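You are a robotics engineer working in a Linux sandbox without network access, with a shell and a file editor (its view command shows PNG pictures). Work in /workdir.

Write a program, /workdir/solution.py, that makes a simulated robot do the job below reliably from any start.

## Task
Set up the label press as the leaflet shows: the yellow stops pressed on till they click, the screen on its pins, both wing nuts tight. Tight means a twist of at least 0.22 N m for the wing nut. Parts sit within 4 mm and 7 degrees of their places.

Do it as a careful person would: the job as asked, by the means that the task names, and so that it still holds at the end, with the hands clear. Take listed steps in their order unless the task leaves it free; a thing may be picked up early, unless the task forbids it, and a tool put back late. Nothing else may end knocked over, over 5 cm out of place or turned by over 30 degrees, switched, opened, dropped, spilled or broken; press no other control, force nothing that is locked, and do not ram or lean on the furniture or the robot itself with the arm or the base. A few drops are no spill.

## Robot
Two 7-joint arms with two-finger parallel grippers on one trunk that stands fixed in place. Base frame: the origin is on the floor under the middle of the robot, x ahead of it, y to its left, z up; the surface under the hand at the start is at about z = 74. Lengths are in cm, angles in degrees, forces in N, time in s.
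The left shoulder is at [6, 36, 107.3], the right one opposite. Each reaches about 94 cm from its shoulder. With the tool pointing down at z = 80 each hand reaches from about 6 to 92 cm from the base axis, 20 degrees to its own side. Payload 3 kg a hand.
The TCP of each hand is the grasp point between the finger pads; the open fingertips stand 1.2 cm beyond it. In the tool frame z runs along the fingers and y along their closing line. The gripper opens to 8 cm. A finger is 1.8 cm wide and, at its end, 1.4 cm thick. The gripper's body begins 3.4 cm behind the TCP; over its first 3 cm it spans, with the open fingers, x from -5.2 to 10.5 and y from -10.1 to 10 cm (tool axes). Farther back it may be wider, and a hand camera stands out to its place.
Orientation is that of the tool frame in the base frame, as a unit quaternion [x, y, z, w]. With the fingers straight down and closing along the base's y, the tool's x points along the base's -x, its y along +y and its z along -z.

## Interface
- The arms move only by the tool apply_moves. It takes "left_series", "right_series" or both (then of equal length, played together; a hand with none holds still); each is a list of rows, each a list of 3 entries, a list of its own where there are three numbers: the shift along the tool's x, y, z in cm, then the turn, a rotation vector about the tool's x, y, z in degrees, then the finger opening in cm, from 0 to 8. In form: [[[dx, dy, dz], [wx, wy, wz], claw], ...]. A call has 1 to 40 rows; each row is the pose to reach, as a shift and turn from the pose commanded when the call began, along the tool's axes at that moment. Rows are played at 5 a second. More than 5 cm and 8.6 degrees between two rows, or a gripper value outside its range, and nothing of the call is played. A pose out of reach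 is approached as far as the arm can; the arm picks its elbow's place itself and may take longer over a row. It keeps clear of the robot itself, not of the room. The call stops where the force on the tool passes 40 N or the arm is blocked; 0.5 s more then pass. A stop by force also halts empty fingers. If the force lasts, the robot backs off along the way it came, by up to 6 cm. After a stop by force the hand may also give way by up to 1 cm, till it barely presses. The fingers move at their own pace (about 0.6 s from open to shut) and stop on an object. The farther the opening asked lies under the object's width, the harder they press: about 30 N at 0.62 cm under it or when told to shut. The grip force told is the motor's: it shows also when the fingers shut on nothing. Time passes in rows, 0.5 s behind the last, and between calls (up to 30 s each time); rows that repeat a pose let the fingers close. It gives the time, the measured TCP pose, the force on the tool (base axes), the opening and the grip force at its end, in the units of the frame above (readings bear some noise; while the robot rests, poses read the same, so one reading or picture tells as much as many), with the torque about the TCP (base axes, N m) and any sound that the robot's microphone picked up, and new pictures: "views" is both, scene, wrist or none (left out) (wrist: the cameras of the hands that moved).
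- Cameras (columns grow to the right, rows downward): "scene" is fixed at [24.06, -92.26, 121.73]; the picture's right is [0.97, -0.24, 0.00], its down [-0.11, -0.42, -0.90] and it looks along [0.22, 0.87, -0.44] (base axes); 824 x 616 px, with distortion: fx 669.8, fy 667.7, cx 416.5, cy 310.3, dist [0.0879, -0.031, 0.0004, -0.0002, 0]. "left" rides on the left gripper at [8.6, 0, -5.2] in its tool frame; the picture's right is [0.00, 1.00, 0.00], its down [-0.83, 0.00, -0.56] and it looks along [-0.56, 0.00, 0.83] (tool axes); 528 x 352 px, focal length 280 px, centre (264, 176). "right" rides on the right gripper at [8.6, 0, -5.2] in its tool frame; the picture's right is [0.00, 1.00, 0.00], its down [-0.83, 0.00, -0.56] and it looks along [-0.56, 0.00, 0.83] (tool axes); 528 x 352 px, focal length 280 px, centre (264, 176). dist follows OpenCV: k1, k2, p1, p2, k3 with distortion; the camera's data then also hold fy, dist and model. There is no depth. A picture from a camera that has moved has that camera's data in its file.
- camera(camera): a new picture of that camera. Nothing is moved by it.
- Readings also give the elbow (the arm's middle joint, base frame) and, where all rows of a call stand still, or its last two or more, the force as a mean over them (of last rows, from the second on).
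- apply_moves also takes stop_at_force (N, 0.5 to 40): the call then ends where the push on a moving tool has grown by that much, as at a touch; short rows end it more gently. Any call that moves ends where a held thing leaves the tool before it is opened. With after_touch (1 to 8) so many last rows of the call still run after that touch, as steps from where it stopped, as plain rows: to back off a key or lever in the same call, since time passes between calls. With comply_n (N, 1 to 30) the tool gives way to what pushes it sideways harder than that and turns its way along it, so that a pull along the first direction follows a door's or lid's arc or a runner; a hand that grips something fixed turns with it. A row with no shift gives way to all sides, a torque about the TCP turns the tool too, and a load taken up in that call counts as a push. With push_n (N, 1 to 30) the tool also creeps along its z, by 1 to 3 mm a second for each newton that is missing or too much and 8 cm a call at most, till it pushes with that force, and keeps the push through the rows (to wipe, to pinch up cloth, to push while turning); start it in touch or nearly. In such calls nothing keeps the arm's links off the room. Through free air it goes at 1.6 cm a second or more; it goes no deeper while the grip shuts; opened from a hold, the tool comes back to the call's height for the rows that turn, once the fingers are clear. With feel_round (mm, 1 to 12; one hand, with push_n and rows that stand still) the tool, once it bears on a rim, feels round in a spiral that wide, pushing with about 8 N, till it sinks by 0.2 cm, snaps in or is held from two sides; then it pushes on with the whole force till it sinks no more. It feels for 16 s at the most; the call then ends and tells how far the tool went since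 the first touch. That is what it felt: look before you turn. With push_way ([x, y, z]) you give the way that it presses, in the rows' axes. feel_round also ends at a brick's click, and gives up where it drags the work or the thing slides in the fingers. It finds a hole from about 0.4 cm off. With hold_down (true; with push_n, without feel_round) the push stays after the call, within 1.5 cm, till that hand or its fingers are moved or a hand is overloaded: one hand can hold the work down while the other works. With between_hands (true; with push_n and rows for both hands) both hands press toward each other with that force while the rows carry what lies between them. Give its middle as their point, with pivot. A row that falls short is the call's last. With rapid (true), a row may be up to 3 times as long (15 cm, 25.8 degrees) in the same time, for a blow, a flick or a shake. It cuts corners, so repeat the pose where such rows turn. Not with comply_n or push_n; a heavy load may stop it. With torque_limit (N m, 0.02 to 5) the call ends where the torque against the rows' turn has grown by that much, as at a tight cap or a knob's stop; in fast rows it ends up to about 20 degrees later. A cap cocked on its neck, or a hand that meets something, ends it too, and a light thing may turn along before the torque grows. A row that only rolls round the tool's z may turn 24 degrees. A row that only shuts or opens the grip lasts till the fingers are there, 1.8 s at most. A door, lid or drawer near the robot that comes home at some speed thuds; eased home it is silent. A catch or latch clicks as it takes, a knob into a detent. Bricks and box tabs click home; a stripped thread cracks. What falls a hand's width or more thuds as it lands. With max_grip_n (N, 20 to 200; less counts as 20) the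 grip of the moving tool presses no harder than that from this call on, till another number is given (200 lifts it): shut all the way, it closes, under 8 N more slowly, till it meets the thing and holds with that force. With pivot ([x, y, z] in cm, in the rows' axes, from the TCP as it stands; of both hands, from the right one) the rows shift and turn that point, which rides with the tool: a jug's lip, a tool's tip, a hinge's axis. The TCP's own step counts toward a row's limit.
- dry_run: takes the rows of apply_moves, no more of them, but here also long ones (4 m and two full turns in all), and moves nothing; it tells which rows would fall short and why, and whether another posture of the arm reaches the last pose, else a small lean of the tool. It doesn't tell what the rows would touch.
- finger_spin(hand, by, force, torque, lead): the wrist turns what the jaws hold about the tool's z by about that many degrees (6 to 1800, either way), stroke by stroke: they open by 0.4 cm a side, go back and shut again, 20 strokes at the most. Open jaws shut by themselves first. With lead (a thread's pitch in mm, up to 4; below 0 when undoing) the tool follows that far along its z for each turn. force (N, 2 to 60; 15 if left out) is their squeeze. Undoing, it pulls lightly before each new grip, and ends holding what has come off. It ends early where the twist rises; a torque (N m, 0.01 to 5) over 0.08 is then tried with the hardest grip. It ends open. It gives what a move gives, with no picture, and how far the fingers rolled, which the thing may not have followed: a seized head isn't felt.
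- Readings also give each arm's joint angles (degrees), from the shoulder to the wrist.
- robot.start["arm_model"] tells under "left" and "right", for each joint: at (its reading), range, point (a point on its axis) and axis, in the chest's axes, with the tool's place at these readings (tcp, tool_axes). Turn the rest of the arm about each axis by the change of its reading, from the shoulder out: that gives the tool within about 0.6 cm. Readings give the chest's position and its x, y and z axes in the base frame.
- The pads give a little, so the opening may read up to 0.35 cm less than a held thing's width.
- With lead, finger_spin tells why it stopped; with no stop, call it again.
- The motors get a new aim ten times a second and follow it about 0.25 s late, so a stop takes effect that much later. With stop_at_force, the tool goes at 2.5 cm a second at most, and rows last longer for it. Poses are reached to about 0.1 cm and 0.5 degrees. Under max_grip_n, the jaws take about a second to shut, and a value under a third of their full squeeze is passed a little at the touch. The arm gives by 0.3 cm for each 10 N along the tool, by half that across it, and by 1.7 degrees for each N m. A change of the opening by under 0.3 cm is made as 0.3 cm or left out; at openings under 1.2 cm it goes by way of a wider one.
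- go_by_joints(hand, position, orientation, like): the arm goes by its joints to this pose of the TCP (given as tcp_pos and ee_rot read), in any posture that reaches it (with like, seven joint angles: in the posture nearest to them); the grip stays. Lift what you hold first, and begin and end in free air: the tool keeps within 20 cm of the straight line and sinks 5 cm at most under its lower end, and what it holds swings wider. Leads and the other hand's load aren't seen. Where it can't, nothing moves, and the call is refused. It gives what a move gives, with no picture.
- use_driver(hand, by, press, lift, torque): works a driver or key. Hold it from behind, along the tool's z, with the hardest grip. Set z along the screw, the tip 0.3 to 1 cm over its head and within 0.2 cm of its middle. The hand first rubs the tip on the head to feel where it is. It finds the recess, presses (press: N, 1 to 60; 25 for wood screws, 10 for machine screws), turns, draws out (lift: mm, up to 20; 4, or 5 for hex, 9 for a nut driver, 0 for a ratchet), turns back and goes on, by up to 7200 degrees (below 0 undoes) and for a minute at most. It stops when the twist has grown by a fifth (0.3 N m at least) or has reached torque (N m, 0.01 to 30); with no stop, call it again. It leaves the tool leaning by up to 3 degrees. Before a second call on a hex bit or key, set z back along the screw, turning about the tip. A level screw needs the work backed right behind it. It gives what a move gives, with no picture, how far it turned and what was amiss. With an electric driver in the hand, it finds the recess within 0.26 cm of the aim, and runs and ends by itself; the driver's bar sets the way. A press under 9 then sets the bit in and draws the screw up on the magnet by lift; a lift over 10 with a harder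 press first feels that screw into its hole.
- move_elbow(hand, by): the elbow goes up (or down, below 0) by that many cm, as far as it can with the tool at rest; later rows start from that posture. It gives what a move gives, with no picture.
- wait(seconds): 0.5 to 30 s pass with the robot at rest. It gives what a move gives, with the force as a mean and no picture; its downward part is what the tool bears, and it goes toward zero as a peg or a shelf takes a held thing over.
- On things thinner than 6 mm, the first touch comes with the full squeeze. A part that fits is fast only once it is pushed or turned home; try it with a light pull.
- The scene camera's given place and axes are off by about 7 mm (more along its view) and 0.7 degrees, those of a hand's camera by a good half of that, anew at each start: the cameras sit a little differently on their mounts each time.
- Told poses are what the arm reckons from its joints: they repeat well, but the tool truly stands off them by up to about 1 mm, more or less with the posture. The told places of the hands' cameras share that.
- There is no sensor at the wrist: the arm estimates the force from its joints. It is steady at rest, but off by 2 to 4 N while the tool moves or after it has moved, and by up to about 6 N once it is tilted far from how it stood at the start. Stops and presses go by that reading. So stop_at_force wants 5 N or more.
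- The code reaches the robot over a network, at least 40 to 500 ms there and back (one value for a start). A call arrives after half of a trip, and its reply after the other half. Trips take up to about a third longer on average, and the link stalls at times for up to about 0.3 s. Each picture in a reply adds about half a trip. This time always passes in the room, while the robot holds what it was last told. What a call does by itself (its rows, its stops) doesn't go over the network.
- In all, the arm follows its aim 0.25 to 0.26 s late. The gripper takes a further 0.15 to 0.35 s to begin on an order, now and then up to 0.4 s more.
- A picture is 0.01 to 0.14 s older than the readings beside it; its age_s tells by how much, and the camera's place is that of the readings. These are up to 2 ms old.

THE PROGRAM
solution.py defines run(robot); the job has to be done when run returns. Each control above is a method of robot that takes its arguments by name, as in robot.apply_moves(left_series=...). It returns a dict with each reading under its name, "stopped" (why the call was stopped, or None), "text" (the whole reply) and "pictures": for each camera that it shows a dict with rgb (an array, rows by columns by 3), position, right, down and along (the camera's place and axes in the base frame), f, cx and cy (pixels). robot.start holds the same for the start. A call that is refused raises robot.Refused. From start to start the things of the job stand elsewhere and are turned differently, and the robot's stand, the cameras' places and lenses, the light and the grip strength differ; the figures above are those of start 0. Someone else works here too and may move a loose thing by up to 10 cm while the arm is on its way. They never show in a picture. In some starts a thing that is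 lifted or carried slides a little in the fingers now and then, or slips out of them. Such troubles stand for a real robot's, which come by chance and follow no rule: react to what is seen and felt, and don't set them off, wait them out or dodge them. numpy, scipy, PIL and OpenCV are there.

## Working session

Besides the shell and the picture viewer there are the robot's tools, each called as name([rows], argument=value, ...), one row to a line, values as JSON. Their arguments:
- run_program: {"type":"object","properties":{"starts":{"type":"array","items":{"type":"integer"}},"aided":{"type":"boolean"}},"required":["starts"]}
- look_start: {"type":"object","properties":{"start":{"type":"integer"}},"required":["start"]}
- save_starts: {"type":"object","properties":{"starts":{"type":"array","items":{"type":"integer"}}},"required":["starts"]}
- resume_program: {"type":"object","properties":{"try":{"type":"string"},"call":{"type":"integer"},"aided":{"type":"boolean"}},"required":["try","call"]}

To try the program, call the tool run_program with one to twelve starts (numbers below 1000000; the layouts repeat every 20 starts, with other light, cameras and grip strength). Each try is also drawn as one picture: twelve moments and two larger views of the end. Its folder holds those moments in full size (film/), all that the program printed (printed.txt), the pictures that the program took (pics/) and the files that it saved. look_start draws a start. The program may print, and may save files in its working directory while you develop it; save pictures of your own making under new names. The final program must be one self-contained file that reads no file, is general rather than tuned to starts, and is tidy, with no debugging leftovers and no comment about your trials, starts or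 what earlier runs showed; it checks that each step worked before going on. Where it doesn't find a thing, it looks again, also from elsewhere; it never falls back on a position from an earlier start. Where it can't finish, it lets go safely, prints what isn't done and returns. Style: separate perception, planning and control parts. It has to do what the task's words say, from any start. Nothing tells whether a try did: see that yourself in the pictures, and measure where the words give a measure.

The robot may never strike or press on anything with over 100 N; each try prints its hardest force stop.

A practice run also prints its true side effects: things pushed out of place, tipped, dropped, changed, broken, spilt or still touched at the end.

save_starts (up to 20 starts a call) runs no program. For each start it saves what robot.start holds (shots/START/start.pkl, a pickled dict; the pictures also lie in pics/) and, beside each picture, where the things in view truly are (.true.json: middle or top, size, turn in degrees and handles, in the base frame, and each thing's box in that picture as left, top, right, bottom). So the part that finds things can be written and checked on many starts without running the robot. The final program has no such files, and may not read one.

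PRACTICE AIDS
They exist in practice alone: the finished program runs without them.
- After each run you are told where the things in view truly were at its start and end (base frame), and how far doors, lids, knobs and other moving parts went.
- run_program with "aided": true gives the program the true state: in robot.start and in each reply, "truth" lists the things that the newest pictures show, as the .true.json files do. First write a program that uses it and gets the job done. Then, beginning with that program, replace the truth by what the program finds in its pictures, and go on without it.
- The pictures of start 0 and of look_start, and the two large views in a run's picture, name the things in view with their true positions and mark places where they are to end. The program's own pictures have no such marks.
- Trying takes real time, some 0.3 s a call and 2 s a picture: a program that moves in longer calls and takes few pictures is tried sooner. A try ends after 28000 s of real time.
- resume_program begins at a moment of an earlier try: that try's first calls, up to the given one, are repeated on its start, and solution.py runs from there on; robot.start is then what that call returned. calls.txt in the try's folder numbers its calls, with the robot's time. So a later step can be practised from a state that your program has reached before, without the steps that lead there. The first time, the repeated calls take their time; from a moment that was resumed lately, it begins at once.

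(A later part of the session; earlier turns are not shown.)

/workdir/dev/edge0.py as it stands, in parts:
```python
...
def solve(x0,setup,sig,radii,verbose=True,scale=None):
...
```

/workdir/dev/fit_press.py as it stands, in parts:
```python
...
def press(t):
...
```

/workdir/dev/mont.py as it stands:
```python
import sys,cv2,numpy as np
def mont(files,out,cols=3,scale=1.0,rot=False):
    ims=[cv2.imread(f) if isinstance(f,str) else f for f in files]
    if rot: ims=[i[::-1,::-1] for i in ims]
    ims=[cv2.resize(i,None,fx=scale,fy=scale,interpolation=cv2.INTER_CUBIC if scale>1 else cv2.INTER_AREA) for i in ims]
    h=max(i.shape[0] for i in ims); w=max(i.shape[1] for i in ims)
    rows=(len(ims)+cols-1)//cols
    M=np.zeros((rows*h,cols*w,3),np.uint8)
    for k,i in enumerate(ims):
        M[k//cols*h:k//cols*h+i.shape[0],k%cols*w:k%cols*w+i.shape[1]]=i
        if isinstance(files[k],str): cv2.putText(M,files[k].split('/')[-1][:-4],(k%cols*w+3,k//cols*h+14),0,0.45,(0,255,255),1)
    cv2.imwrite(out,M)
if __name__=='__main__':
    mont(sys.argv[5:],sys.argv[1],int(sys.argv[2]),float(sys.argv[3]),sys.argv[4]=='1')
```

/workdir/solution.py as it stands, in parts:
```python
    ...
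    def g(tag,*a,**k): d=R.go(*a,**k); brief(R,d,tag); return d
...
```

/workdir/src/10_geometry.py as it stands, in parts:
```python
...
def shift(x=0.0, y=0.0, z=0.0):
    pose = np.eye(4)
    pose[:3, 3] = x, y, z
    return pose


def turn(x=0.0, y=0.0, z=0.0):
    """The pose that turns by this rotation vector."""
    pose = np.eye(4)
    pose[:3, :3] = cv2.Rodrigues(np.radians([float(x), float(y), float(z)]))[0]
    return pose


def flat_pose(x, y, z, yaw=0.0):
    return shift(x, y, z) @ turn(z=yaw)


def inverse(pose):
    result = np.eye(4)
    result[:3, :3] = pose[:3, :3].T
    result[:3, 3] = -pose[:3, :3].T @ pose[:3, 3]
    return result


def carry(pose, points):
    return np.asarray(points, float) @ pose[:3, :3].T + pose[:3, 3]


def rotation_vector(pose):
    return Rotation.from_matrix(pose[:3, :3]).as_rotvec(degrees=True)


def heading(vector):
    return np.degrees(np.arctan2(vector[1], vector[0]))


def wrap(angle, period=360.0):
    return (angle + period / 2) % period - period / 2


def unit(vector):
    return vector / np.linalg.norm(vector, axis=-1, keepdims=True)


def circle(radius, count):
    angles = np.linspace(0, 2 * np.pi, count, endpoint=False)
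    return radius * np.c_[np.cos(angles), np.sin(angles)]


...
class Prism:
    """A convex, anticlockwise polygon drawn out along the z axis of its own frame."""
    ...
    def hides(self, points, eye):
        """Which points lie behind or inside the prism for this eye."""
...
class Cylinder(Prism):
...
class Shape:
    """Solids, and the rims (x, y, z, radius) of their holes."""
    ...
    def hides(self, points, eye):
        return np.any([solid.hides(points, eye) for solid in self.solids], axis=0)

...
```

run_program(starts=[0])

```text
start 0: the program ran to its end; ended at 104 s after 41 calls; force stops 1, the hardest at 40 N; side effects: press rail is still touched; picture: runs/007_start0/film.png
truly, at the start (base frame, cm): white platen middle [53.4, 44.8, 75.0], turned 48.0 degrees; rubber screen rest middle [28.2, -19.6, 75.1], turned 96.0 degrees; rubber screen rest middle [30.8, -24.5, 75.1], turned -11.0 degrees; printing screen middle [49.6, 24.0, 75.0], turned -89.0 degrees; clamp bar middle [60.7, -26.2, 75.5], turned -91.0 degrees; thick washer middle [59.0, -37.4, 75.3], turned -91.0 degrees; counterweight middle [35.6, 23.4, 74.6], turned -146.0 degrees; thick washer middle [58.9, -42.8, 75.3], turned -91.0 degrees; counterweight middle [27.4, 22.7, 74.6], turned -141.0 degrees; squeegee middle [43.8, -30.6, 77.0], turned 18.0 degrees; ink pot middle [59.9, 12.1, 76.8], turned -179.0 degrees; yellow lay stop middle [58.6, -4.4, 74.7], turned -72.0 degrees; yellow lay stop middle [29.7, -13.3, 74.7], turned -126.0 degrees; yellow lay stop middle [29.8, -6.6, 74.7], turned 64.0 degrees; wing nut middle [29.1, 4.0, 74.7], turned -63.0 degrees; wing nut middle [31.8, -45.5, 74.7], turned -65.0 degrees
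truly, at the end (base frame, cm): white platen middle [53.4, 44.8, 75.0], turned 48.0 degrees; rubber screen rest middle [28.2, -19.6, 75.1], turned 96.0 degrees; rubber screen rest middle [30.8, -24.5, 75.1], turned -11.0 degrees; printing screen middle [49.6, 24.0, 75.0], turned -89.0 degrees; clamp bar middle [60.7, -26.2, 75.5], turned -91.0 degrees; thick washer middle [59.0, -37.4, 75.3], turned -91.0 degrees; counterweight middle [35.6, 23.4, 74.6], turned -146.0 degrees; thick washer middle [58.9, -42.8, 75.3], turned -91.0 degrees; counterweight middle [27.4, 22.7, 74.6], turned -141.0 degrees; squeegee middle [43.8, -30.6, 77.0], turned 18.0 degrees; ink pot middle [59.9, 12.1, 76.8], turned -179.0 degrees; yellow lay stop middle [29.7, -13.3, 74.7], turned -126.0 degrees; yellow lay stop middle [29.8, -6.6, 74.7], turned 64.0 degrees; wing nut middle [29.1, 4.0, 74.7], turned -63.0 degrees; wing nut middle [31.8, -45.5, 74.7], turned -65.0 degrees; hinged press rail middle [53.6, -3.0, 78.5], turned to -0.0 degrees (shut 0.0, open 35.0)
truly, parts that move: hinged press rail turns from 0 (shut) to 35 (open) degrees: -0 at the start, -0 to -0 on the way, -0 at the end
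36.32 -12.44  86.21] f [1.5 0.3 0.2] tq [0.0, 0.14, -0.26] gap 0.81 gf 0.1 []
set t 41.8 p [ 36.49 -32.98  79.13] f [ 1.1  0.  -0.7] tq [0.0, -0.04, -0.07] gap 0.81 gf 0.0 []
open t 43.7 p [ 36.49 -32.99  79.15] f [ 0.9  0.  -0.9] tq [-0.03, -0.08, -0.08] gap 3.0 gf 0.2 []
tilt t 46.7 p [ 36.6  -32.69  83.37] f [-0.3  1.4  1. ] tq [-0.27, -0.03, -0.21] gap 3.0 gf 0.1 []
down t 49.5 p [ 36.54 -32.72  79.39] f [2.4 1.4 1.7] tq [-0.22, 0.27, 0.05] gap 3.0 gf 0.0 []
grip t 51.7 p [ 36.54 -32.72  79.38] f [2.4 1.4 1.6] tq [-0.23, 0.27, 0.05] gap 0.81 gf 0.1 []
flip t 56.4 p [ 36.52 -32.76  84.32] f [ 1.  -1.4 -1.7] tq [0.02, 0.17, -0.24] gap 0.81 gf 0.2 []
[ 33.   -31.28  75.6 ]
set t 61.1 p [ 36.79 -31.28  79.04] f [-1.4  0.2 -1.2] tq [-0.13, -0.01, -0.18] gap 0.81 gf 0.0 []
open t 63.4 p [ 36.79 -31.28  79.04] f [-1.4  0.2 -0.8] tq [-0.12, -0.02, -0.17] gap 3.02 gf 0.1 []
look t 68.0 p [ 36.65 -32.16  83.25] f [0.7 0.2 1.5] tq [0.0, 0.1, -0.23] gap 3.02 gf 0.1 []
down t 70.6 p [ 36.59 -32.18  80.05] f [ 0.7  0.3 -0.1] tq [-0.1, -0.07, -0.14] gap 3.02 gf 0.1 []
grip t 72.7 p [ 36.61 -32.19  80.05] f [ 0.7  0.1 -0.1] tq [-0.11, -0.06, -0.14] gap 0.81 gf 0.1 []
over t 79.1 p [54.52 -2.04 83.02] f [ 1.2  0.2 -1. ] tq [-0.15, 0.06, -0.15] gap 0.81 gf 0.0 []
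touch t 84.4 p [54.59 -2.03 81.4 ] f [2.  0.6 0.9] tq [-0.05, 0.17, -0.12] gap 0.81 gf 0.1 []
push5 t 87.0 p [54.6  -2.05 81.03] f [ 1.8 -1.1  6.2] tq [0.19, 0.34, -0.19] gap 0.78 gf 0.0 []
push10 t 89.4 p [54.6  -2.04 81.03] f [ 0.3 -2.4 10.7] tq [0.19, 0.38, -0.19] gap 0.78 gf 0.0 []
push15 t 91.9 p [54.6  -2.04 81.03] f [-1.3 -3.7 15.5] tq [0.18, 0.42, -0.17] gap 0.76 gf 0.0 []
push20 t 94.4 p [54.6  -2.04 81.03] f [-2.7 -5.  20.2] tq [0.17, 0.45, -0.17] gap 0.76 gf 0.1 []
push25 t 96.8 p [54.6  -2.04 81.03] f [-4.1 -6.2 24.8] tq [0.15, 0.49, -0.17] gap 0.76 gf 0.0 []
push30 t 99.3 p [54.6  -2.04 81.03] f [-6.3 -8.  31.8] tq [0.14, 0.54, -0.16] gap 0.76 gf 0.0 []
open t 102.4 p [54.61 -2.04 81.04] f [2.4 0.3 0.5] tq [0.0, 0.13, -0.16] gap 3.02 gf 0.0 []
STOP stopped in row 3 (right hand): the force on the tool passed its limit at 40 N (the readings are from after the stop); the commanded pose is now the measured one
up t 104.0 p [52.45 -0.92 81.05] f [ 5.8 -0.2  0.4] tq [-0.19, 0.03, -0.26] gap 3.02 gf 0.1 ['stops so far: 1, the hardest at 40 N', 'stopped in row 3 (right hand): the force on the tool passed its limit at 40 N (the readings are from after the stop); the commanded pose is now the measured one']
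```

```bash
cd /workdir; head -8 runs/007_start0/printed.txt | cut -c1-400; head -12 runs/007_start0/calls.txt
```

```text
pre t 12.3 p [ 32.45 -45.2   83.45] f [ 1.6 -0.2  0.3] tq [0.01, 0.02, -0.1] gap 5.49 gf 0.0 []
pre t 24.2 p [ 36.33 -12.42  83.18] f [ 0.8  2.4 -0.8] tq [-0.32, 0.01, -0.28] gap 2.3 gf 0.1 []
down t 27.0 p [ 36.36 -12.43  79.21] f [1.3 0.3 1.3] tq [-0.15, 0.24, -0.17] gap 2.3 gf 0.2 []
grip t 29.1 p [ 36.38 -12.42  79.21] f [0.4 0.5 3.9] tq [-0.14, 0.1, -0.23] gap 0.81 gf 0.1 []
up t 30.6 p [ 36.32 -12.44  86.21] f [1.5 0.3 0.2] tq [0.0, 0.14, -0.26] gap 0.81 gf 0.1 []
set t 41.8 p [ 36.49 -32.98  79.13] f [ 1.1  0.  -0.7] tq [0.0, -0.04, -0.07] gap 0.81 gf 0.0 []
open t 43.7 p [ 36.49 -32.99  79.15] f [ 0.9  0.  -0.9] tq [-0.03, -0.08, -0.08] gap 3.0 gf 0.2 []
tilt t 46.7 p [ 36.6  -32.69  83.37] f [-0.3  1.4  1. ] tq [-0.27, -0.03, -0.21] gap 3.0 gf 0.1 []
1 2.1 s apply_moves
2 4.5 s apply_moves
3 7.8 s apply_moves
4 10.9 s apply_moves
5 12.3 s apply_moves
6 15.8 s apply_moves
7 19.1 s apply_moves
8 21.6 s apply_moves
9 24.2 s apply_moves
10 27.0 s apply_moves
11 29.1 s apply_moves
12 30.6 s apply_moves
```

```bash
cd /workdir; cat > src/20_kit.py <<'E'

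# ======================================================================================
# The hand and the kit
# ======================================================================================

TABLE = 74.0
DOWN = turn(y=180)
MOUNT = shift(8.62, 0, -5.25) @ turn(y=-34.3) @ turn(z=90)
FINGERTIP = 1.2


def fingers(opening, margin=0.0):
    """Both fingers in the tool frame."""
    solids = []
    for frame in (turn(z=90) @ turn(x=90), turn(z=-90) @ turn(x=90)):
        inner = opening / 2 - margin
        outer = opening / 2 + 1.4 + margin
        tip = [(inner, -0.8), (outer, -0.8), (outer, FINGERTIP + margin), (inner, FINGERTIP + margin)]
        shank = [(inner + 0.9, -4.2), (outer + 1.25, -4.2), (outer + 0.05, -0.6), (inner + 0.3, -0.6)]
        solids += [Prism(tip, -0.9 - margin, 0.9 + margin, frame), Prism(shank, -1.05 - margin, 1.05 + margin, frame)]
    return Shape(solids)


# The press's frame lies on the table under the platen's middle; x points to the hinge.
BOARD_TOP, LEDGE_TOP, RAIL_TOP, TAIL_TOP = 1.5, 3.8, 5.8, 4.6
PIN_TOP, LEDGE_PIN_TOP, STUD_TOP, POST_TOP, RING_TOP, SLOT_TOP = 2.6, 5.0, 7.3, 8.0, 2.7, 4.0
STOP_PINS = [(3.0, 3.7), (-3.0, 3.7), (-5.3, 0.0)]
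PLATEN_PINS = [(2.5, 0.0), (-2.5, 0.0)]
REST_PINS = [(-8.0, 5.0), (-8.0, -5.0)]
LEDGE_PINS = [(8.0, 3.5), (8.0, -3.5)]
STUDS = [(10.0, 5.0), (10.0, -5.0)]
POST, RING, SLOT = (16.6, 0.0), (-1.0, 12.0), (-1.0, -12.5)
CHAMFER = 0.14

PRESS = Shape(
    [box((-10.46, 14.76), (-15.4, 15.4), (0, BOARD_TOP)),
     box((9.07, 13.97), (-8.19, 8.19), (3.3, RAIL_TOP - 0.06)),
     box((7.0, 9.07), (-8.19, 8.19), (3.33, LEDGE_TOP - 0.03)),
     box((13.97, 18.95), (-2.37, 2.37), (4.1, TAIL_TOP)),
     box((-6.37, 4.37), (-14.08, -10.92), (BOARD_TOP, SLOT_TOP - 0.06)),
     box((-5.6, 3.6), (-12.93, -12.07), (BOARD_TOP, SLOT_TOP - 0.06)),
     Cylinder(*RING, 2.93, BOARD_TOP, RING_TOP - 0.05),
     Cylinder(*POST, 0.39, TAIL_TOP, POST_TOP - CHAMFER)]
    + [box((12.0, 14.54), (8.56 * side, 9.85 * side), (BOARD_TOP, 5.46)) for side in (1, -1)]
    + [Cylinder(*pin, 0.33, BOARD_TOP, PIN_TOP - CHAMFER) for pin in STOP_PINS + PLATEN_PINS + REST_PINS]
    + [Cylinder(*pin, 0.28, LEDGE_TOP, LEDGE_PIN_TOP - CHAMFER) for pin in LEDGE_PINS]
    + [Cylinder(*stud, 0.29, RAIL_TOP, STUD_TOP - CHAMFER) for stud in STUDS],
    [(*RING, RING_TOP - 0.05, 2.58)] + [(x, y, BOARD_TOP, 0.4) for x in (-9.3, 13.6) for y in (-14.32, 14.32)],
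    spacing=0.8)

E
cat > src/30_perception.py <<'E'

# ======================================================================================
# Perception
# ======================================================================================

class Camera:
    """What has been learnt about a hand's camera at this start."""

    def __init__(self):
        self.correction = np.eye(4)
        self.bias = np.eye(4)
        self.table_colour = None


class View:
    """A picture from a hand's camera."""

    def __init__(self, picture, camera, opening):
        self.camera, self.opening = camera, opening
        self.rgb = np.asarray(picture["rgb"])
        self.size = np.array(self.rgb.shape[1::-1])
        self.focal = picture["f"]
        self.centre = np.array([picture["cx"], picture["cy"]]) - 0.5
        self.told = shift(*picture["position"])
        self.told[:3, :3] = Rotation.from_matrix(np.c_[picture["right"], picture["down"], picture["along"]]).as_matrix()
        root = np.sqrt(self.rgb.astype(np.float32) + 8)
        self.contrast = cv2.GaussianBlur(2 * root - root.mean(2, keepdims=True), (0, 0), 0.6)

    @property
    def pose(self):
        return self.camera.bias @ self.told @ self.camera.correction

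    @property
    def tool(self):
        return self.camera.bias @ self.told @ inverse(MOUNT)

    def project(self, points):
        """The pixels of these points, and their depths."""
        local = carry(inverse(self.pose), points)
        return self.centre + self.focal * local[..., :2] / np.maximum(local[..., 2:], 0.1), local[..., 2]

    def shows(self, pixels, depths, border=0):
        return (depths > 2) & (pixels >= border).all(-1) & (pixels <= self.size - 1 - border).all(-1)

    def cover(self, shape, pose):
        """The pixels that a shape fills."""
        mask = np.zeros(self.rgb.shape[:2], np.uint8)
        for solid in shape.solids:
            pixels, depths = self.project(carry(pose, solid.corners))
            if depths.min() > 1:
                cv2.fillConvexPoly(mask, cv2.convexHull(np.round(pixels * 8).astype(np.int32)), 1, shift=3)
        return mask > 0

    def finger_cover(self):
        return self.cover(fingers(self.opening, 0.25), self.tool)


# ---- Fitting a shape to the edges in pictures ----

class EdgeScan:
    """The picture's contrast across each visible edge point of a shape."""

    STEP = 0.5

    def __init__(self, view, shape, pose, reach, blockers):
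        eye = view.pose[:3, 3]
        own_eye = carry(inverse(pose), eye)
        outline = shape.outline(own_eye)
        points = carry(pose, outline[:, :3])
        pixels, depths = view.project(points)
        tangents = view.project(points + 0.01 * outline[:, 3:] @ pose[:3, :3].T)[0] - pixels
        keep = view.shows(pixels, depths, 4) & (np.linalg.norm(tangents, axis=1) * depths > 0.0025 * view.focal)
        for other, other_pose in [(shape, pose), (fingers(view.opening, 0.08), view.tool), *blockers]:
            back = inverse(other_pose)
            if keep.any():
                keep[keep] = ~other.hides(carry(back, points[keep]), carry(back, eye))
        self.count = int(keep.sum())
        if not self.count:
            return
        points, pixels, depths, tangents = points[keep], pixels[keep], depths[keep], unit(tangents[keep])
        normals = np.c_[-tangents[:, 1], tangents[:, 0]]
        slope = np.c_[normals * view.focal, -(normals * (pixels - view.centre)).sum(1)] / depths[:, None]
        slope = slope @ view.pose[:3, :3].T
        self.jacobian = np.c_[slope, np.radians(np.cross(points - pose[:3, 3], slope))]
        offsets = np.arange(-reach - 1, reach + 1.01, self.STEP)
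        lanes = []
        for lane in (-1, 0, 1):
            grid = ((pixels + lane * tangents)[:, None] + offsets[:, None] * normals[:, None]).astype(np.float32)
            lanes.append(cv2.remap(view.contrast, grid[..., 0], grid[..., 1], cv2.INTER_CUBIC, None, cv2.BORDER_REPLICATE))
        profile = sum(lanes) / 3
        self.offsets = offsets[1:-1]
        self.across = np.linalg.norm(profile[:, 2:] - profile[:, :-2], axis=2)
        self.along = np.linalg.norm(lanes[2] - lanes[0], axis=2)[:, 1:-1] / 2

    def votes(self, twists):
        """How well the edges would be met after each of these small moves."""
        response = np.sqrt(np.clip((self.across - self.along - 0.15) / 2.5, 0, 1))
        response = ndimage.gaussian_filter1d(response, 1.5, axis=1)
        columns = np.round((twists @ self.jacobian.T - self.offsets[0]) / self.STEP).astype(int)
        return response[np.arange(self.count), np.clip(columns, 0, len(self.offsets) - 1)].sum(1)

    def matches(self):
        """For each point: the offset of the likeliest edge, and how clear that edge is."""
        strength = self.across
        peaks = (strength[:, 1:-1] >= strength[:, 2:]) & (strength[:, 1:-1] > strength[:, :-2])
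        merit = peaks * strength[:, 1:-1] * np.exp(-0.5 * (self.offsets[1:-1] / (0.6 * self.offsets[-2])) ** 2)
        rows, best = np.arange(self.count), merit.argmax(1) + 1
        before, peak, after = strength[rows, best - 1], strength[rows, best], strength[rows, best + 1]
        nudge = np.clip(0.5 * (before - after) / np.minimum(before - 2 * peak + after, -1e-6), -1, 1)
        clarity = np.clip((peak - 0.5 * self.along[rows, best] - 0.3) / 1.2, 0, 1) * peaks.any(1)
        return self.offsets[best] + self.STEP * nudge, clarity


def twisted(pose, twist):
    """The pose after a shift and a turn about its own origin, both along the base's axes."""
    result = turn(*twist[3:]) @ pose
    result[:3, 3] = pose[:3, 3] + twist[:3]
    return result


def freedom(x=0.0, y=0.0, z=0.0, tilt=0.0, yaw=0.0):
    """The ways in which a fit may move, each as far as is to be expected."""
    ways = np.diag([x, y, z, tilt, tilt, yaw])
    return ways[ways.any(1)]


def scan_edges(views, shape, pose, reach, blockers):
    scans = [EdgeScan(view, shape, pose, reach, blockers) for view in views]
    return [scan for scan in scans if scan.count]


def search_pose(views, shape, pose, ways, blockers=()):
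    """The best pose on a grid that spans up to three ways."""
    scans = scan_edges(views, shape, pose, 2, blockers)
    if not scans:
        return pose
    spans = np.max([np.abs(scan.jacobian @ ways.T).max(0) for scan in scans], axis=0)
    axes = [np.linspace(-1, 1, 2 * int(np.clip(span / 1.3, 1, 10)) + 1) for span in spans]
    steps = np.array(list(itertools.product(*axes)))
    scans = scan_edges(views, shape, pose, int(min(np.linalg.norm(spans), 50)) + 3, blockers)
    votes = sum(scan.votes(steps @ ways) for scan in scans) * (1 - 0.03 * (steps ** 2).sum(1))
    return twisted(pose, steps[votes.argmax()] @ ways)


def fit_pose(views, shape, pose, ways, blockers=(), reaches=(4, 3, 2, 2)):
    """The pose that puts the shape's edges on those in the pictures, and the share of them that were met."""
    total, quality = np.zeros(len(ways)), 0.0
    for reach in reaches:
        scans = scan_edges(views, shape, pose, reach, blockers)
        if sum(scan.count for scan in scans) < 8:
            return pose, 0.0
        jacobian = np.vstack([scan.jacobian for scan in scans]) @ ways.T
        offsets, clarity = np.hstack([scan.matches() for scan in scans])
        step = np.zeros(len(ways))
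        for _ in range(8):
            weights = clarity / (1 + ((offsets - jacobian @ step) / (0.3 * reach)) ** 2) ** 2
            normal = jacobian.T @ (jacobian * weights[:, None]) + np.eye(len(ways))
            step = np.linalg.solve(normal, jacobian.T @ (weights * offsets) - total)
        total += step
        pose = twisted(pose, step @ ways)
        quality = np.mean((np.abs(offsets - jacobian @ step) < 1) * np.minimum(1, 2 * clarity))
    return pose, float(quality)

E
cat > src/40_planning.py <<'E'

# ======================================================================================
# Planning
# ======================================================================================

def split_turn(pose):
    """A tool's orientation as a heading and, after it, a lean (a level rotation vector)."""
    x, y, z, w = Rotation.from_matrix(pose[:3, :3] @ DOWN[:3, :3].T).as_quat()
    yaw = wrap(2 * np.degrees(np.arctan2(z, w)))
    return yaw, rotation_vector(turn(z=-yaw) @ pose @ inverse(DOWN))


def tool_pose(position, yaw=0.0, pitch=0.0, roll=0.0):
    """The fingers point down and the camera looks along the heading. Pitch raises the camera's side."""
    return flat_pose(*position, yaw) @ turn(roll, pitch) @ DOWN


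def viewing_pose(target, distance, yaw=0.0, pitch=0.0):
    """The tool's pose that has the target in the middle of its camera's picture."""
    return tool_pose(target, yaw, pitch) @ turn(*rotation_vector(MOUNT)) @ shift(z=-distance) @ inverse(MOUNT)


def path_between(start, goal, yaw_change=None, step=4.0, swing=7.5):
    """Poses along a straight way, easing in and out."""
    (yaw, lean), (goal_yaw, goal_lean) = split_turn(start), split_turn(goal)
    yaw_change = wrap(goal_yaw - yaw) if yaw_change is None else yaw_change
    way = goal[:3, 3] - start[:3, 3]
    rows = max(np.linalg.norm(way) / step, np.hypot(yaw_change, 1.3 * np.linalg.norm(goal_lean - lean)) / swing)
    count = int(np.ceil(rows + 1e-6))
    speeds = np.ones(count) if count < 3 else np.r_[0.35, 0.7, np.ones(count - 2), 0.7, 0.35]
    return [tool_pose(start[:3, 3] + share * way, yaw + share * yaw_change) @ DOWN @ turn(*(lean + share * (goal_lean - lean))) @ DOWN
            for share in np.cumsum(speeds) / speeds.sum()]


class Kinematics:
    """An arm's joints. It works on many postures at once."""

    def __init__(self, model, chest):
        self.rest = np.array(model["at"], float)
        self.low, self.high = np.array(model["range"], float).T
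        self.points = carry(chest, model["point"])
        self.axes = unit(np.array(model["axis"], float) @ chest[:3, :3].T)
        tool = shift(*model["tcp"])
        tool[:3, :3] = Rotation.from_matrix(np.array(model["tool_axes"], float).T).as_matrix()
        self.tool = chest @ tool
        self.shoulder = self.points[0]
        self.cross = np.cross(np.eye(3), self.axes[:, None])

    def links(self, joints):
        """How far each link has moved from its rest, as poses."""
        angles = np.radians(joints - self.rest)[..., None, None]
        turns = np.eye(3) + np.sin(angles) * self.cross + (1 - np.cos(angles)) * self.cross @ self.cross
        links = np.tile(np.eye(4), (len(joints), 7, 1, 1))
        links[..., :3, :3] = turns
        links[..., :3, 3] = self.points - (turns @ self.points[..., None])[..., 0]
        for joint in range(1, 7):
            links[:, joint] = links[:, joint - 1] @ links[:, joint]
        return links

    def bearing(self, pose):
        return heading(pose[:3, 3] - self.shoulder)

    def roll_for(self, pose):
        """The last joint's angle for this pose's heading with the tool pointing down."""
        change = split_turn(pose)[0] - split_turn(self.tool)[0] - self.bearing(pose) + self.bearing(self.tool)
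        middle = (self.low[6] + self.high[6]) / 2
        return middle + wrap(self.rest[6] + change * np.sign(self.axes[6, 2]) - middle)

    def yaw_change(self, start, goal):
        """The turn between two poses that keeps the last joint clear of its ends."""
        rolled = (self.roll_for(goal) - self.roll_for(start)) * np.sign(self.axes[6, 2])
        return rolled + self.bearing(goal) - self.bearing(start)

    def postures(self, poses):
        """Elbow-up joint angles for these poses, and the room (degrees) that each leaves to the joints' ends."""
        poses = np.array(poses)
        joints = np.tile([0, 15, 0, 120, 0, 45, 0.0], (len(poses), 1))
        joints[:, 0] = [self.bearing(pose) * np.sign(self.axes[0, 2]) for pose in poses]
        joints[:, 6] = [self.roll_for(pose) for pose in poses]
        ease = np.array([1, 1, 0.15, 1, 1, 1, 1])
        for _ in range(24):
            links = self.links(joints)
            tools = links[:, 6] @ self.tool
            axes = (links[..., :3, :3] @ self.axes[..., None])[..., 0]
            points = (links[..., :3, :3] @ self.points[..., None])[..., 0] + links[..., :3, 3]
            twist = Rotation.from_matrix(poses[:, :3, :3] @ tools[:, :3, :3].transpose(0, 2, 1)).as_rotvec()
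            error = np.c_[(poses[:, :3, 3] - tools[:, :3, 3]) / 30, twist]
            jacobian = np.concatenate([np.cross(axes, tools[:, None, :3, 3] - points) / 30, axes], axis=2)
            eased = jacobian * ease[:, None]
            gram = jacobian.transpose(0, 2, 1) @ eased + 0.002 * np.eye(6)
            step = np.degrees(eased @ np.linalg.solve(gram, error[..., None]))[..., 0]
            joints += step / np.maximum(1, np.abs(step).max(1, keepdims=True) / 15)
            joints[:, 3] = np.maximum(joints[:, 3], 28)
        room = np.minimum(joints - self.low, self.high - joints).min(1)
        room = np.minimum(room, np.minimum(joints[:, 5] - 8, 2 * (joints[:, 3] - 28)))
        return joints, np.where(np.linalg.norm(error, axis=1) < 0.01, room, -1.0)

E
cat > dev/build.py <<'E'
import glob,sys
def source(): return ''.join(open(f).read() for f in sorted(glob.glob('/workdir/src/*.py')))
if __name__=='__main__':
    s=source().rstrip()+'\n'
    for extra in sys.argv[1:]: s+='\n\n'+open(extra).read()
    open('/workdir/solution.py','w').write(s)
E
cat > dev/load.py <<'E'
import sys,pickle,glob,json,time
sys.path.insert(0,'/workdir/dev')
from mont import mont
for _f in sorted(glob.glob('/workdir/src/*.py')): exec(compile(open(_f).read(),_f,'exec'))
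np.set_printoptions(precision=3,suppress=True,linewidth=170)
def pic(path):
    d=json.load(open(path+'.json')); d['rgb']=cv2.imread(path+'.png')[:,:,::-1].copy(); return d
def draw(v,items,scale=2,crop=None,colour=(0,255,0)):
    im=cv2.resize(v.rgb[:,:,::-1],None,fx=scale,fy=scale,interpolation=cv2.INTER_CUBIC); pts=[]
    for shape,T in items:
        eye=carry(inverse(T),v.pose[:3,3]); S=shape.outline(eye); S=S[~shape.hides(S[:,:3],eye)]
        p,z=v.project(carry(T,S[:,:3])); p=p[(z>1)&(np.abs(p)<2000).all(1)]; pts.append(p)
        for q in p: cv2.circle(im,tuple(((q+.5)*scale*16-8).astype(int)),16,colour,-1,cv2.LINE_AA,4)
    if crop and len(pts[0]):
        c=((pts[0].min(0)+pts[0].max(0))/2*scale); im=cv2.getRectSubPix(im,(crop,crop),(float(c[0]),float(c[1])))
    return im[::-1,::-1].copy()
E
cat > /tmp/a.py <<'E'
exec(open('/workdir/dev/load.py').read())
st=pickle.load(open('shots/0/start.pkl','rb')); log=pickle.load(open('runs/006_start0/log.pkl','rb'))
chest=shift(*st['chest position'])
for side in ('right','left'):
    K=Kinematics(st['arm_model'][side],chest); L=[d for s,d in log if s==side]
    P=[]
    for d in L:
        T=shift(*d[side+'_tcp_pos']); T[:3,:3]=Rotation.from_quat(d[side+'_ee_rot']).as_matrix(); P.append(T)
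    t=time.time(); q,room=K.postures(P); print(time.time()-t)
    for d,T,a,r in list(zip(L,P,q,room))[::2]:
        F=K.links(np.array([d[side+'_joint angles']]))[0,6]@K.tool
        print(np.round(split_turn(T)[0]),split_turn(T)[1].round(),d[side+'_joint angles'],a.round(),r.round(),(F-T)[:3,3].round(2))
print(MOUNT)
E
python3 /tmp/a.py
```

```text
0.009737491607666016
0.0 [-0. 34. -0.] [20.5, 22.8, 13.7, 102.5, 13.1, 84.2, 29.8] [ 32.  22.   1. 102.  17.  85.  27.] 72.0 [-0.02  0.01 -0.04]
0.0 [0. 0. 0.] [29.3, 14.1, 14.8, 141.7, -7.9, 24.9, 50.9] [ 45.  14.   0. 142.   1.  25.  45.] 17.0 [-0.04 -0.06 -0.08]
0.0 [ 0. 34.  0.] [17.2, 44.2, 15.0, 78.8, 6.5, 87.9, 28.8] [27. 43.  1. 78. 15. 89. 24.] 56.0 [-0.07  0.02 -0.07]
45.0 [ 0.  0. -0.] [41.4, -2.4, 0.0, 146.4, 0.3, 36.0, -4.0] [ 41.  -2.   0. 146.   0.  36.  -4.] 28.0 [0.01 0.01 0.01]
90.0 [-0.  0.  0.] [35.8, 11.9, 5.9, 140.5, -2.7, 27.7, -46.0] [ 42.  12.  -0. 140.  -0.  28. -48.] 20.0 [-0.    0.01 -0.02]
135.0 [ 0. -0.  0.] [27.9, 8.4, 7.7, 133.6, -1.9, 38.3, -98.1] [ 36.   8.  -0. 134.  -0.  38. -99.] 30.0 [ 0.03 -0.02  0.03]
170.0 [-0.  0.  0.] [28.3, 15.4, 13.4, 137.4, -7.5, 27.7, -122.0] [  42.   15.    0.  137.   -0.   27. -127.] 19.0 [-0.08  0.06 -0.04]
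-0.0 [-0. 10.  0.] [36.4, 2.4, 6.6, 133.9, 8.3, 51.5, 37.5] [ 43.   2.   0. 134.   9.  51.  37.] 40.0 [-0.03 -0.06 -0.04]
-85.0 [-0.  0. -0.] [91.3, 17.6, -45.1, 127.3, 18.9, 41.7, 118.2] [ 46.  12.   0. 128.   0.  40. 131.] -12.0 [ 0.01 -0.02 -0.  ]
0.0 [ 0. 10. -0.] [74.6, 2.6, -31.6, 133.9, 10.4, 51.6, 35.7] [ 43.   2.   0. 134.   9.  51.  37.] 40.0 [-0.02  0.04  0.01]
0.009009599685668945
-0.0 [ 0. 34. -0.] [21.5, 26.9, 16.5, 97.0, 12.7, 84.8, 33.7] [35. 26.  1. 97. 19. 86. 30.] 73.0 [-0.03 -0.01 -0.04]
0.0 [ 0. -0. -0.] [32.4, 17.5, 15.1, 135.9, -9.9, 27.7, 55.8] [ 49.  17.  -0. 136.  -0.  27.  49.] 19.0 [ 0.01  0.04 -0.02]
-0.0 [-0. 34. -0.] [19.6, 48.6, 16.6, 71.6, 6.0, 89.8, 32.3] [30. 47.  1. 71. 16. 91. 27.] 52.0 [-0.05 -0.05 -0.04]
45.0 [ 0. -0.  0.] [43.6, 11.0, 7.8, 128.6, -2.4, 40.6, 98.0] [ 51.  11.  -0. 129.  -0.  41.  96.] 23.0 [ 0.04  0.05 -0.02]
90.0 [ 0. -0. -0.] [89.4, 24.1, -40.3, 129.3, 27.3, 35.2, 118.5] [  48.   18.   -0.  130.    0.   32. -223.] -14.0 [-0.02  0.06 -0.04]
118.0 [-0.  0.  0.] [111.1, 86.7, -93.1, 110.2, 85.8, 91.6, 118.8] [  44.   21.   -0.  116.   -0.   43. -198.] 11.0 [ 0.05  0.09 -0.07]
118.0 [-0. -5. -0.] [115.2, 82.9, -84.0, 118.7, 82.1, 83.3, 115.8] [  43.   22.   -0.  125.   -3.   37. -197.] 12.0 [ 0.02  0.05 -0.03]
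-52.0 [ 1. 15. -0.] [114.3, 61.3, -86.7, 115.1, 52.9, 85.2, -46.5] [ 43.  13.  -0. 119.  -4.  63.  -7.] 55.0 [-0.04 -0.01  0.02]
-137.0 [-5.  1. -0.] [102.8, 48.9, -73.2, 115.8, 50.7, 63.9, -132.5] [ 37.  18.  -0. 119.  -3.  47. -98.] 39.0 [-0.   -0.03  0.01]
-52.0 [ 1. 15.  0.] [114.3, 62.0, -87.0, 115.1, 53.6, 85.5, -47.0] [ 43.  13.  -0. 119.  -4.  63.  -7.] 55.0 [-0.01 -0.02 -0.02]
[[ 0.    -0.826 -0.564  8.62 ]
 [ 1.     0.     0.     0.   ]
 [ 0.    -0.564  0.826 -5.25 ]
 [ 0.     0.     0.     1.   ]]
```

```bash
cd /workdir; cat > src/50_control.py <<'E'

# ======================================================================================
# Control
# ======================================================================================

class Setback(Exception):
    """A step did not go as planned."""


class Arm:
    """One arm. It keeps track of the pose that it was last told, since all moves count from that."""

    def __init__(self, robot, side):
        self.robot, self.side = robot, side
        self.outward = 1 if side == "left" else -1
        self.camera = Camera()
        chest = shift(*robot.start["chest position"])
        chest[:3, :3] = np.array(robot.start["chest axes"]).T
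        self.kinematics = Kinematics(robot.start["arm_model"][side], chest)
        self.skew = np.zeros(3)
        self.read(robot.start)
        self.pose, self.opening = self.measured.copy(), min(8.0, self.gap)

    def read(self, reply):
        self.reply = reply
        if self.side + "_tcp_pos" in reply:
            self.measured = shift(*(reply[self.side + "_tcp_pos"] + self.skew))
            self.measured[:3, :3] = Rotation.from_quat(reply[self.side + "_ee_rot"]).as_matrix()
            self.gap = reply[self.side + "_finger_gap"]
            self.force = np.array(reply[self.side + "_ft_force"])
            self.torque = np.array(reply[self.side + "_ft_torque"])
            self.joints = np.array(reply[self.side + "_joint angles"])

    def rows(self, poses):
        moves = [inverse(self.pose) @ pose for pose in poses]
        return {self.side + "_series": [[move[:3, 3].tolist(), rotation_vector(move).tolist(), float(self.opening)]
                                        for move in moves]}

    def play(self, poses, **options):
        """Goes through the poses; true if nothing stopped the tool or held it back."""
        for first in range(0, len(poses), 40):
            part = poses[first:first + 40]
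            self.read(self.robot.apply_moves(**self.rows(part), **options))
            miss = inverse(part[-1]) @ self.measured
            if self.reply["stopped"] or np.linalg.norm(miss[:3, 3]) > 0.35 or np.linalg.norm(rotation_vector(miss)) > 1.2:
                self.pose = self.measured.copy()
                return False
            self.pose = part[-1]
        return True

    def move(self, goal, step=4.0, **options):
        return self.play(path_between(self.pose, goal, self.kinematics.yaw_change(self.pose, goal), step), **options)

    def set_opening(self, opening, **options):
        self.opening = float(np.clip(opening, 0, 8))
        self.play([self.pose], **options)

    def look(self):
        """A new picture. The camera's place also tells most finely where the tool stands."""
        view = View(self.robot.camera(camera=self.side)["pictures"][self.side], self.camera, self.gap)
        change = 0.5 * (view.tool[:3, 3] - self.measured[:3, 3])
        self.skew = self.skew + change
        self.measured[:3, 3] += change
        self.pose = view.tool
        return view

E
cat > dev/x_survey.py <<'E'
def run(robot):
    import pickle,time
    arms=[Arm(robot,'left'),Arm(robot,'right')]
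    log=[]; truth={}
    def note(d):
        for t in d.get('truth',[]) if isinstance(d.get('truth'),list) else d.get('truth',{}).get('things',[]): truth[(t['name'],tuple(t.get('centre',t.get('top'))))]=t
    note(robot.start)
    def snap(a,tag):
        d=robot.camera(camera=a.side); note(d); log.append((a.side,tag,a.gap,d['pictures'][a.side],a.pose.copy(),a.measured.copy()))
        if len(log)==1: print({k:v for k,v in d.items() if k not in('pictures',)})
    def park(a): a.move(tool_pose((36,58*a.outward,103)))
    for a in arms:
        a.move(shift(z=104-a.pose[2,3])@a.pose); park(a)
    for a in arms:
        for x,y,pitch in [(40,56,22),(64,54,15),(64,32,15),(40,32,22),(40,8,22),(64,8,15)]:
            ok=a.move(tool_pose((x,y*a.outward,102.5),0,pitch)); snap(a,'survey')
            if not ok: print('short',a.side,x,y,a.reply['text'])
        a.move(tool_pose((45,30*a.outward,103))); park(a)
    rail=[t for t in truth.values() if 'rail' in t['name']]
    print(rail)
    # coarse press place from red
    pts=[]
    gx,gy=np.meshgrid(np.arange(25,95,0.4),np.arange(-35,20,0.4),indexing='ij'); P=np.dstack([gx,gy,np.full_like(gx,79.8)])
    hit=0;seen=0
    for side,tag,gap,p,_,_ in log:
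        v=View(p,Camera(),gap); px,z=v.project(P); ok=v.shows(px,z); px=px.astype(np.float32)
        f=v.rgb.astype(float); red=((f[...,0]>1.9*f[...,1])&(f[...,0]>1.8*f[...,2])&(f[...,2]>0.6*f[...,1])&(f[...,0]>50)).astype(np.float32)
        ok&=cv2.remap(v.finger_cover().astype(np.float32),px[...,0],px[...,1],cv2.INTER_LINEAR)<0.1
        hit=hit+ok*cv2.remap(red,px[...,0],px[...,1],cv2.INTER_LINEAR); seen=seen+ok
    m=hit/np.maximum(seen,2)>0.6; lab,n=ndimage.label(m); k=np.argmax(np.bincount(lab.ravel())[1:])+1
    c=P[lab==k].mean(0); press=shift(c[0]-11.7,c[1],74); print('press',press[:3,3])
    for a in arms:
        a.move(tool_pose((45,25*a.outward,100)))
        for yaw,pitch,tx,dist in [(0,25,2,26),(-45,-5,0,22),(40,0,3,24),(90,0,12,22),(125,25,4,24),(170,0,3,22)]:
            c=[viewing_pose(carry(press,(tx,dy*a.outward,2)),dist,-a.outward*yaw,pitch*k) for dy in (0,4,8,12) for k in (1,0.4,0)]
            q,room=a.kinematics.postures(c); g=[p for p,r in zip(c,room) if r>8]
            if not g: print('none',a.side,yaw,room.round()); continue
            ok=a.move(g[0]); snap(a,'tour')
            if not ok: print('short',a.side,yaw,a.reply['text'])
        a.move(tool_pose((45,25*a.outward,100))); park(a)
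    pickle.dump((log,list(truth.values())),open('log.pkl','wb'))
E
python3 dev/build.py dev/x_survey.py
```

```text
(no output)
```

run_program(starts=[0,9], aided=true)

```text
start 0: the program ran to its end; ended at 110 s after 62 calls; force stops 0; side effects: none; picture: runs/008_start0/film.png
truly, at the start (base frame, cm): white platen middle [53.4, 44.8, 75.0], turned 48.0 degrees; rubber screen rest middle [28.2, -19.6, 75.1], turned 96.0 degrees; rubber screen rest middle [30.8, -24.5, 75.1], turned -11.0 degrees; printing screen middle [49.6, 24.0, 75.0], turned -89.0 degrees; clamp bar middle [60.7, -26.2, 75.5], turned -91.0 degrees; thick washer middle [59.0, -37.4, 75.3], turned -91.0 degrees; counterweight middle [35.6, 23.4, 74.6], turned -146.0 degrees; thick washer middle [58.9, -42.8, 75.3], turned -91.0 degrees; counterweight middle [27.4, 22.7, 74.6], turned -141.0 degrees; squeegee middle [43.8, -30.6, 77.0], turned 18.0 degrees; ink pot middle [59.9, 12.1, 76.8], turned -179.0 degrees; yellow lay stop middle [58.6, -4.4, 74.7], turned -72.0 degrees; yellow lay stop middle [29.7, -13.3, 74.7], turned -126.0 degrees; yellow lay stop middle [29.8, -6.6, 74.7], turned 64.0 degrees; wing nut middle [29.1, 4.0, 74.7], turned -63.0 degrees; wing nut middle [31.8, -45.5, 74.7], turned -65.0 degrees
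truly, at the end (base frame, cm): white platen middle [53.4, 44.8, 75.0], turned 48.0 degrees; rubber screen rest middle [28.2, -19.6, 75.1], turned 96.0 degrees; rubber screen rest middle [30.8, -24.5, 75.1], turned -11.0 degrees; printing screen middle [49.6, 24.0, 75.0], turned -89.0 degrees; clamp bar middle [60.7, -26.2, 75.5], turned -91.0 degrees; thick washer middle [59.0, -37.4, 75.3], turned -91.0 degrees; counterweight middle [35.6, 23.4, 74.6], turned -146.0 degrees; thick washer middle [58.9, -42.8, 75.3], turned -91.0 degrees; counterweight middle [27.4, 22.7, 74.6], turned -141.0 degrees; squeegee middle [43.8, -30.6, 77.0], turned 18.0 degrees; yellow lay stop middle [29.7, -13.3, 74.7], turned -126.0 degrees; yellow lay stop middle [29.8, -6.6, 74.7], turned 64.0 degrees; wing nut middle [29.1, 4.0, 74.7], turned -63.0 degrees; wing nut middle [31.8, -45.5, 74.7], turned -65.0 degrees; slotted block middle [42.5, -41.5, 75.5], turned -90.0 degrees
truly, parts that move: hinged press rail turns from 0 (shut) to 35 (open) degrees: -0 at the start, -0 to -0 on the way, -0 at the end
{'stopped': None, 'text': 'taken', 'taken': '', 'truth': [{'name': 'white platen', 'centre': [53.4, 44.8, 75.0], 'size': [5.8, 9.0, 2.0], 'yaw': 48.0, 'tilt': 0, 'foot_top_z': [74.0, 76.0]}, {'name': 'rubber screen rest', 'centre': [28.2, -19.6, 75.1], 'size': [2.2, 2.1, 2.3], 'yaw': 96.0, 'tilt': 0, 'foot_top_z': [74.0, 76.3]}, {'name': 'rubber screen rest', 'centre': [30.8, -24.5, 75.1], 'size': [2.2, 2.1, 2.3], 'yaw': -11.0, 'tilt': 0, 'foot_top_z': [74.0, 76.3]}, {'name': 'printing screen', 'centre': [49.6, 24.0, 75.0], 'size': [15.0, 18.0, 2.0], 'yaw': -89.0, 'tilt': 0, 'foot_top_z': [74.0, 76.0]}, {'name': 'clamp bar', 'centre': [60.7, -26.2, 75.5], 'size': [14.0, 4.8,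 0.6], 'yaw': -91.0, 'tilt': 0, 'foot_top_z': [75.2, 75.8]}, {'name': 'thick washer', 'centre': [59.0, -37.4, 75.3], 'size': [2.2, 2.1, 0.2], 'yaw': -91.0, 'tilt': 0, 'foot_top_z': [75.2, 75.4]}, {'name': 'counterweight', 'centre': [35.6, 23.4, 74.6], 'size': [4.4, 4.4, 1.2], 'yaw': -146.0, 'tilt': 0, 'foot_top_z': [74.0, 75.2]}, {'name': 'thick washer', 'centre': [58.9, -42.8, 75.3], 'size': [2.2, 2.1, 0.2], 'yaw': -91.0, 'tilt': 0, 'foot_top_z': [75.2, 75.4]}, {'name': 'counterweight', 'centre': [27.4, 22.7, 74.6], 'size': [4.4, 4.4, 1.2], 'yaw': -141.0, 'tilt': 0, 'foot_top_z': [74.0, 75.2]}, {'name': 'squeegee', 'centre': [43.8, -30.6, 77.0], 'size': [1.8, 9.0, 6.1], 'yaw': 18.0, 'tilt': 0, 'foot_top_z': [74.0, 80.1]}, {'name': 'ink pot', 'centre': [59.9, 12.1, 76.8], 'size': [5.2, 5.2, 5.7], 'yaw': -179.0, 'tilt': 0, 'foot_top_z': [74.0, 79.7]}, {'name': 'yellow lay stop', 'centre': [58.6, -4.4, 74.7], 'size': [1.4, 1.3, 2.2], 'yaw': -72.0, 'tilt': 90, 'foot_top_z': [74.0, 75.3]}, {'name': 'yellow lay stop', 'centre': [29.7, -13.3, 74.7], 'size': [1.4, 1.3, 2.2], 'yaw': -126.0, 'tilt': 90, 'foot_top_z': [74.0, 75.3]}, {'name': 'yellow lay stop', 'centre': [29.8, -6.6, 74.7], 'size': [1.4, 1.3, 2.2], 'yaw': 64.0, 'tilt': 90, 'foot_top_z': [74.0, 75.3]}, {'name': 'wing nut', 'centre': [29.1, 4.0, 74.7], 'size': [4.0, 1.5, 2.1], 'yaw': -63.0, 'tilt': 90, 'foot_top_z': [74.0, 75.5]}, {'name': 'wing nut', 'centre': [31.8, -45.5, 74.7], 'size': [4.0, 1.5, 2.1], 'yaw': -65.0, 'tilt': 90, 'foot_top_z': [74.0, 75.5]}]}
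[{'name': 'hinged press rail', 'centre': [53.6, -3.0, 78.5], 'moves': 'turns', 'axis': [0.0, 1.0, 0.0], 'pivot': [55.2, -3.0, 78.5], 'now': -0.0, 'shut_open': [0.0, 35.0]}]
press [38.94848485 -0.16253444 74.        ]

start 9: the program ran to its end; ended at 121 s after 62 calls; force stops 0; side effects: none; picture: runs/008_start9/film.png
truly, at the start (base frame, cm): white platen middle [66.4, 36.2, 75.0], turned -113.0 degrees; rubber screen rest middle [49.9, -30.2, 75.1], turned 30.0 degrees; rubber screen rest middle [51.2, -36.0, 75.1], turned 122.0 degrees; printing screen middle [67.9, 14.9, 75.0], turned 4.0 degrees; clamp bar middle [77.7, -41.8, 75.5], turned -95.0 degrees; thick washer middle [75.3, -52.8, 75.3], turned -95.0 degrees; counterweight middle [48.8, 15.2, 74.6], turned 69.0 degrees; thick washer middle [74.8, -58.2, 75.3], turned -95.0 degrees; counterweight middle [41.2, -4.8, 74.6], turned 0.0 degrees; squeegee middle [41.7, -23.9, 77.0], turned 12.0 degrees; ink pot middle [53.3, 33.7, 76.8], turned 170.0 degrees; yellow lay stop middle [57.2, -60.9, 74.7], turned -29.0 degrees; yellow lay stop middle [69.1, -61.0, 74.7], turned -84.0 degrees; yellow lay stop middle [76.0, -67.5, 74.7], turned -87.0 degrees; wing nut middle [62.4, -40.1, 74.7], turned 118.0 degrees; wing nut middle [42.9, -13.2, 74.7], turned 149.0 degrees
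truly, at the end (base frame, cm): white platen middle [66.4, 36.2, 75.0], turned -113.0 degrees; rubber screen rest middle [49.9, -30.2, 75.1], turned 30.0 degrees; rubber screen rest middle [51.2, -36.0, 75.1], turned 122.0 degrees; printing screen middle [67.9, 14.9, 75.0], turned 4.0 degrees; clamp bar middle [77.7, -41.8, 75.5], turned -95.0 degrees; thick washer middle [75.3, -52.8, 75.3], turned -95.0 degrees; counterweight middle [48.8, 15.2, 74.6], turned 69.0 degrees; thick washer middle [74.8, -58.2, 75.3], turned -95.0 degrees; counterweight middle [41.2, -4.8, 74.6], turned 0.0 degrees; squeegee middle [41.7, -23.9, 77.0], turned 12.0 degrees; ink pot middle [53.3, 33.7, 76.8], turned 170.0 degrees; yellow lay stop middle [57.2, -60.9, 74.7], turned -29.0 degrees; yellow lay stop middle [69.1, -61.0, 74.7], turned -84.0 degrees; yellow lay stop middle [76.0, -67.5, 74.7], turned -87.0 degrees; wing nut middle [62.4, -40.1, 74.7], turned 118.0 degrees; wing nut middle [42.9, -13.2, 74.7], turned 149.0 degrees
{'stopped': None, 'text': 'taken', 'taken': '', 'truth': [{'name': 'white platen', 'centre': [66.4, 36.2, 75.0], 'size': [5.8, 9.0, 2.0], 'yaw': -113.0, 'tilt': 0, 'foot_top_z': [74.0, 76.0]}, {'name': 'rubber screen rest', 'centre': [49.9, -30.2, 75.1], 'size': [2.2, 2.1, 2.3], 'yaw': 30.0, 'tilt': 0, 'foot_top_z': [74.0, 76.3]}, {'name': 'rubber screen rest', 'centre': [51.2, -36.0, 75.1], 'size': [2.2, 2.1, 2.3], 'yaw': 122.0, 'tilt': 0, 'foot_top_z': [74.0, 76.3]}, {'name': 'printing screen', 'centre': [67.9, 14.9, 75.0], 'size': [15.0, 18.0, 2.0], 'yaw': 4.0, 'tilt': 0, 'foot_top_z': [74.0, 76.0]}, {'name': 'clamp bar', 'centre': [77.7, -41.8, 75.5], 'size': [14.0, 4.8, 0.6], 'yaw': -95.0, 'tilt': 0, 'foot_top_z': [75.2, 75.8]}, {'name': 'thick washer',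 'centre': [75.3, -52.8, 75.3], 'size': [2.2, 2.1, 0.2], 'yaw': -95.0, 'tilt': 0, 'foot_top_z': [75.2, 75.4]}, {'name': 'counterweight', 'centre': [48.8, 15.2, 74.6], 'size': [4.4, 4.4, 1.2], 'yaw': 69.0, 'tilt': 0, 'foot_top_z': [74.0, 75.2]}, {'name': 'thick washer', 'centre': [74.8, -58.2, 75.3], 'size': [2.2, 2.1, 0.2], 'yaw': -95.0, 'tilt': 0, 'foot_top_z': [75.2, 75.4]}, {'name': 'counterweight', 'centre': [41.2, -4.8, 74.6], 'size': [4.4, 4.4, 1.2], 'yaw': 0.0, 'tilt': 0, 'foot_top_z': [74.0, 75.2]}, {'name': 'squeegee', 'centre': [41.7, -23.9, 77.0], 'size': [1.8, 9.0, 6.1], 'yaw': 12.0, 'tilt': 0, 'foot_top_z': [74.0, 80.1]}, {'name': 'ink pot', 'centre': [53.3, 33.7, 76.8], 'size': [5.2, 5.2, 5.7], 'yaw': 170.0, 'tilt': 0, 'foot_top_z': [74.0, 79.7]}, {'name': 'yellow lay stop', 'centre': [57.2, -60.9, 74.7], 'size': [1.4, 1.3, 2.2], 'yaw': -29.0, 'tilt': 90, 'foot_top_z': [74.0, 75.3]}, {'name': 'yellow lay stop', 'centre': [69.1, -61.0, 74.7], 'size': [1.4, 1.3, 2.2], 'yaw': -84.0, 'tilt': 90, 'foot_top_z': [74.0, 75.3]}, {'name': 'yellow lay stop', 'centre': [76.0, -67.5, 74.7], 'size': [1.4, 1.3, 2.2], 'yaw': -87.0, 'tilt': 90, 'foot_top_z': [74.0, 75.3]}, {'name': 'wing nut', 'centre': [62.4, -40.1, 74.7], 'size': [4.0, 1.5, 2.1], 'yaw': 118.0, 'tilt': 90, 'foot_top_z': [74.0, 75.5]}, {'name': 'wing nut', 'centre': [42.9, -13.2, 74.7], 'size': [4.0, 1.5, 2.1], 'yaw': 149.0, 'tilt': 90, 'foot_top_z': [74.0, 75.5]}]}
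[]
press [ 56.48575064 -12.59847328  74.        ]
```

```bash
cd /workdir; ls runs
```

```text
002_start1
003_start0
004_start0
005_start0
006_start0
007_start0
008_start0
008_start9
```

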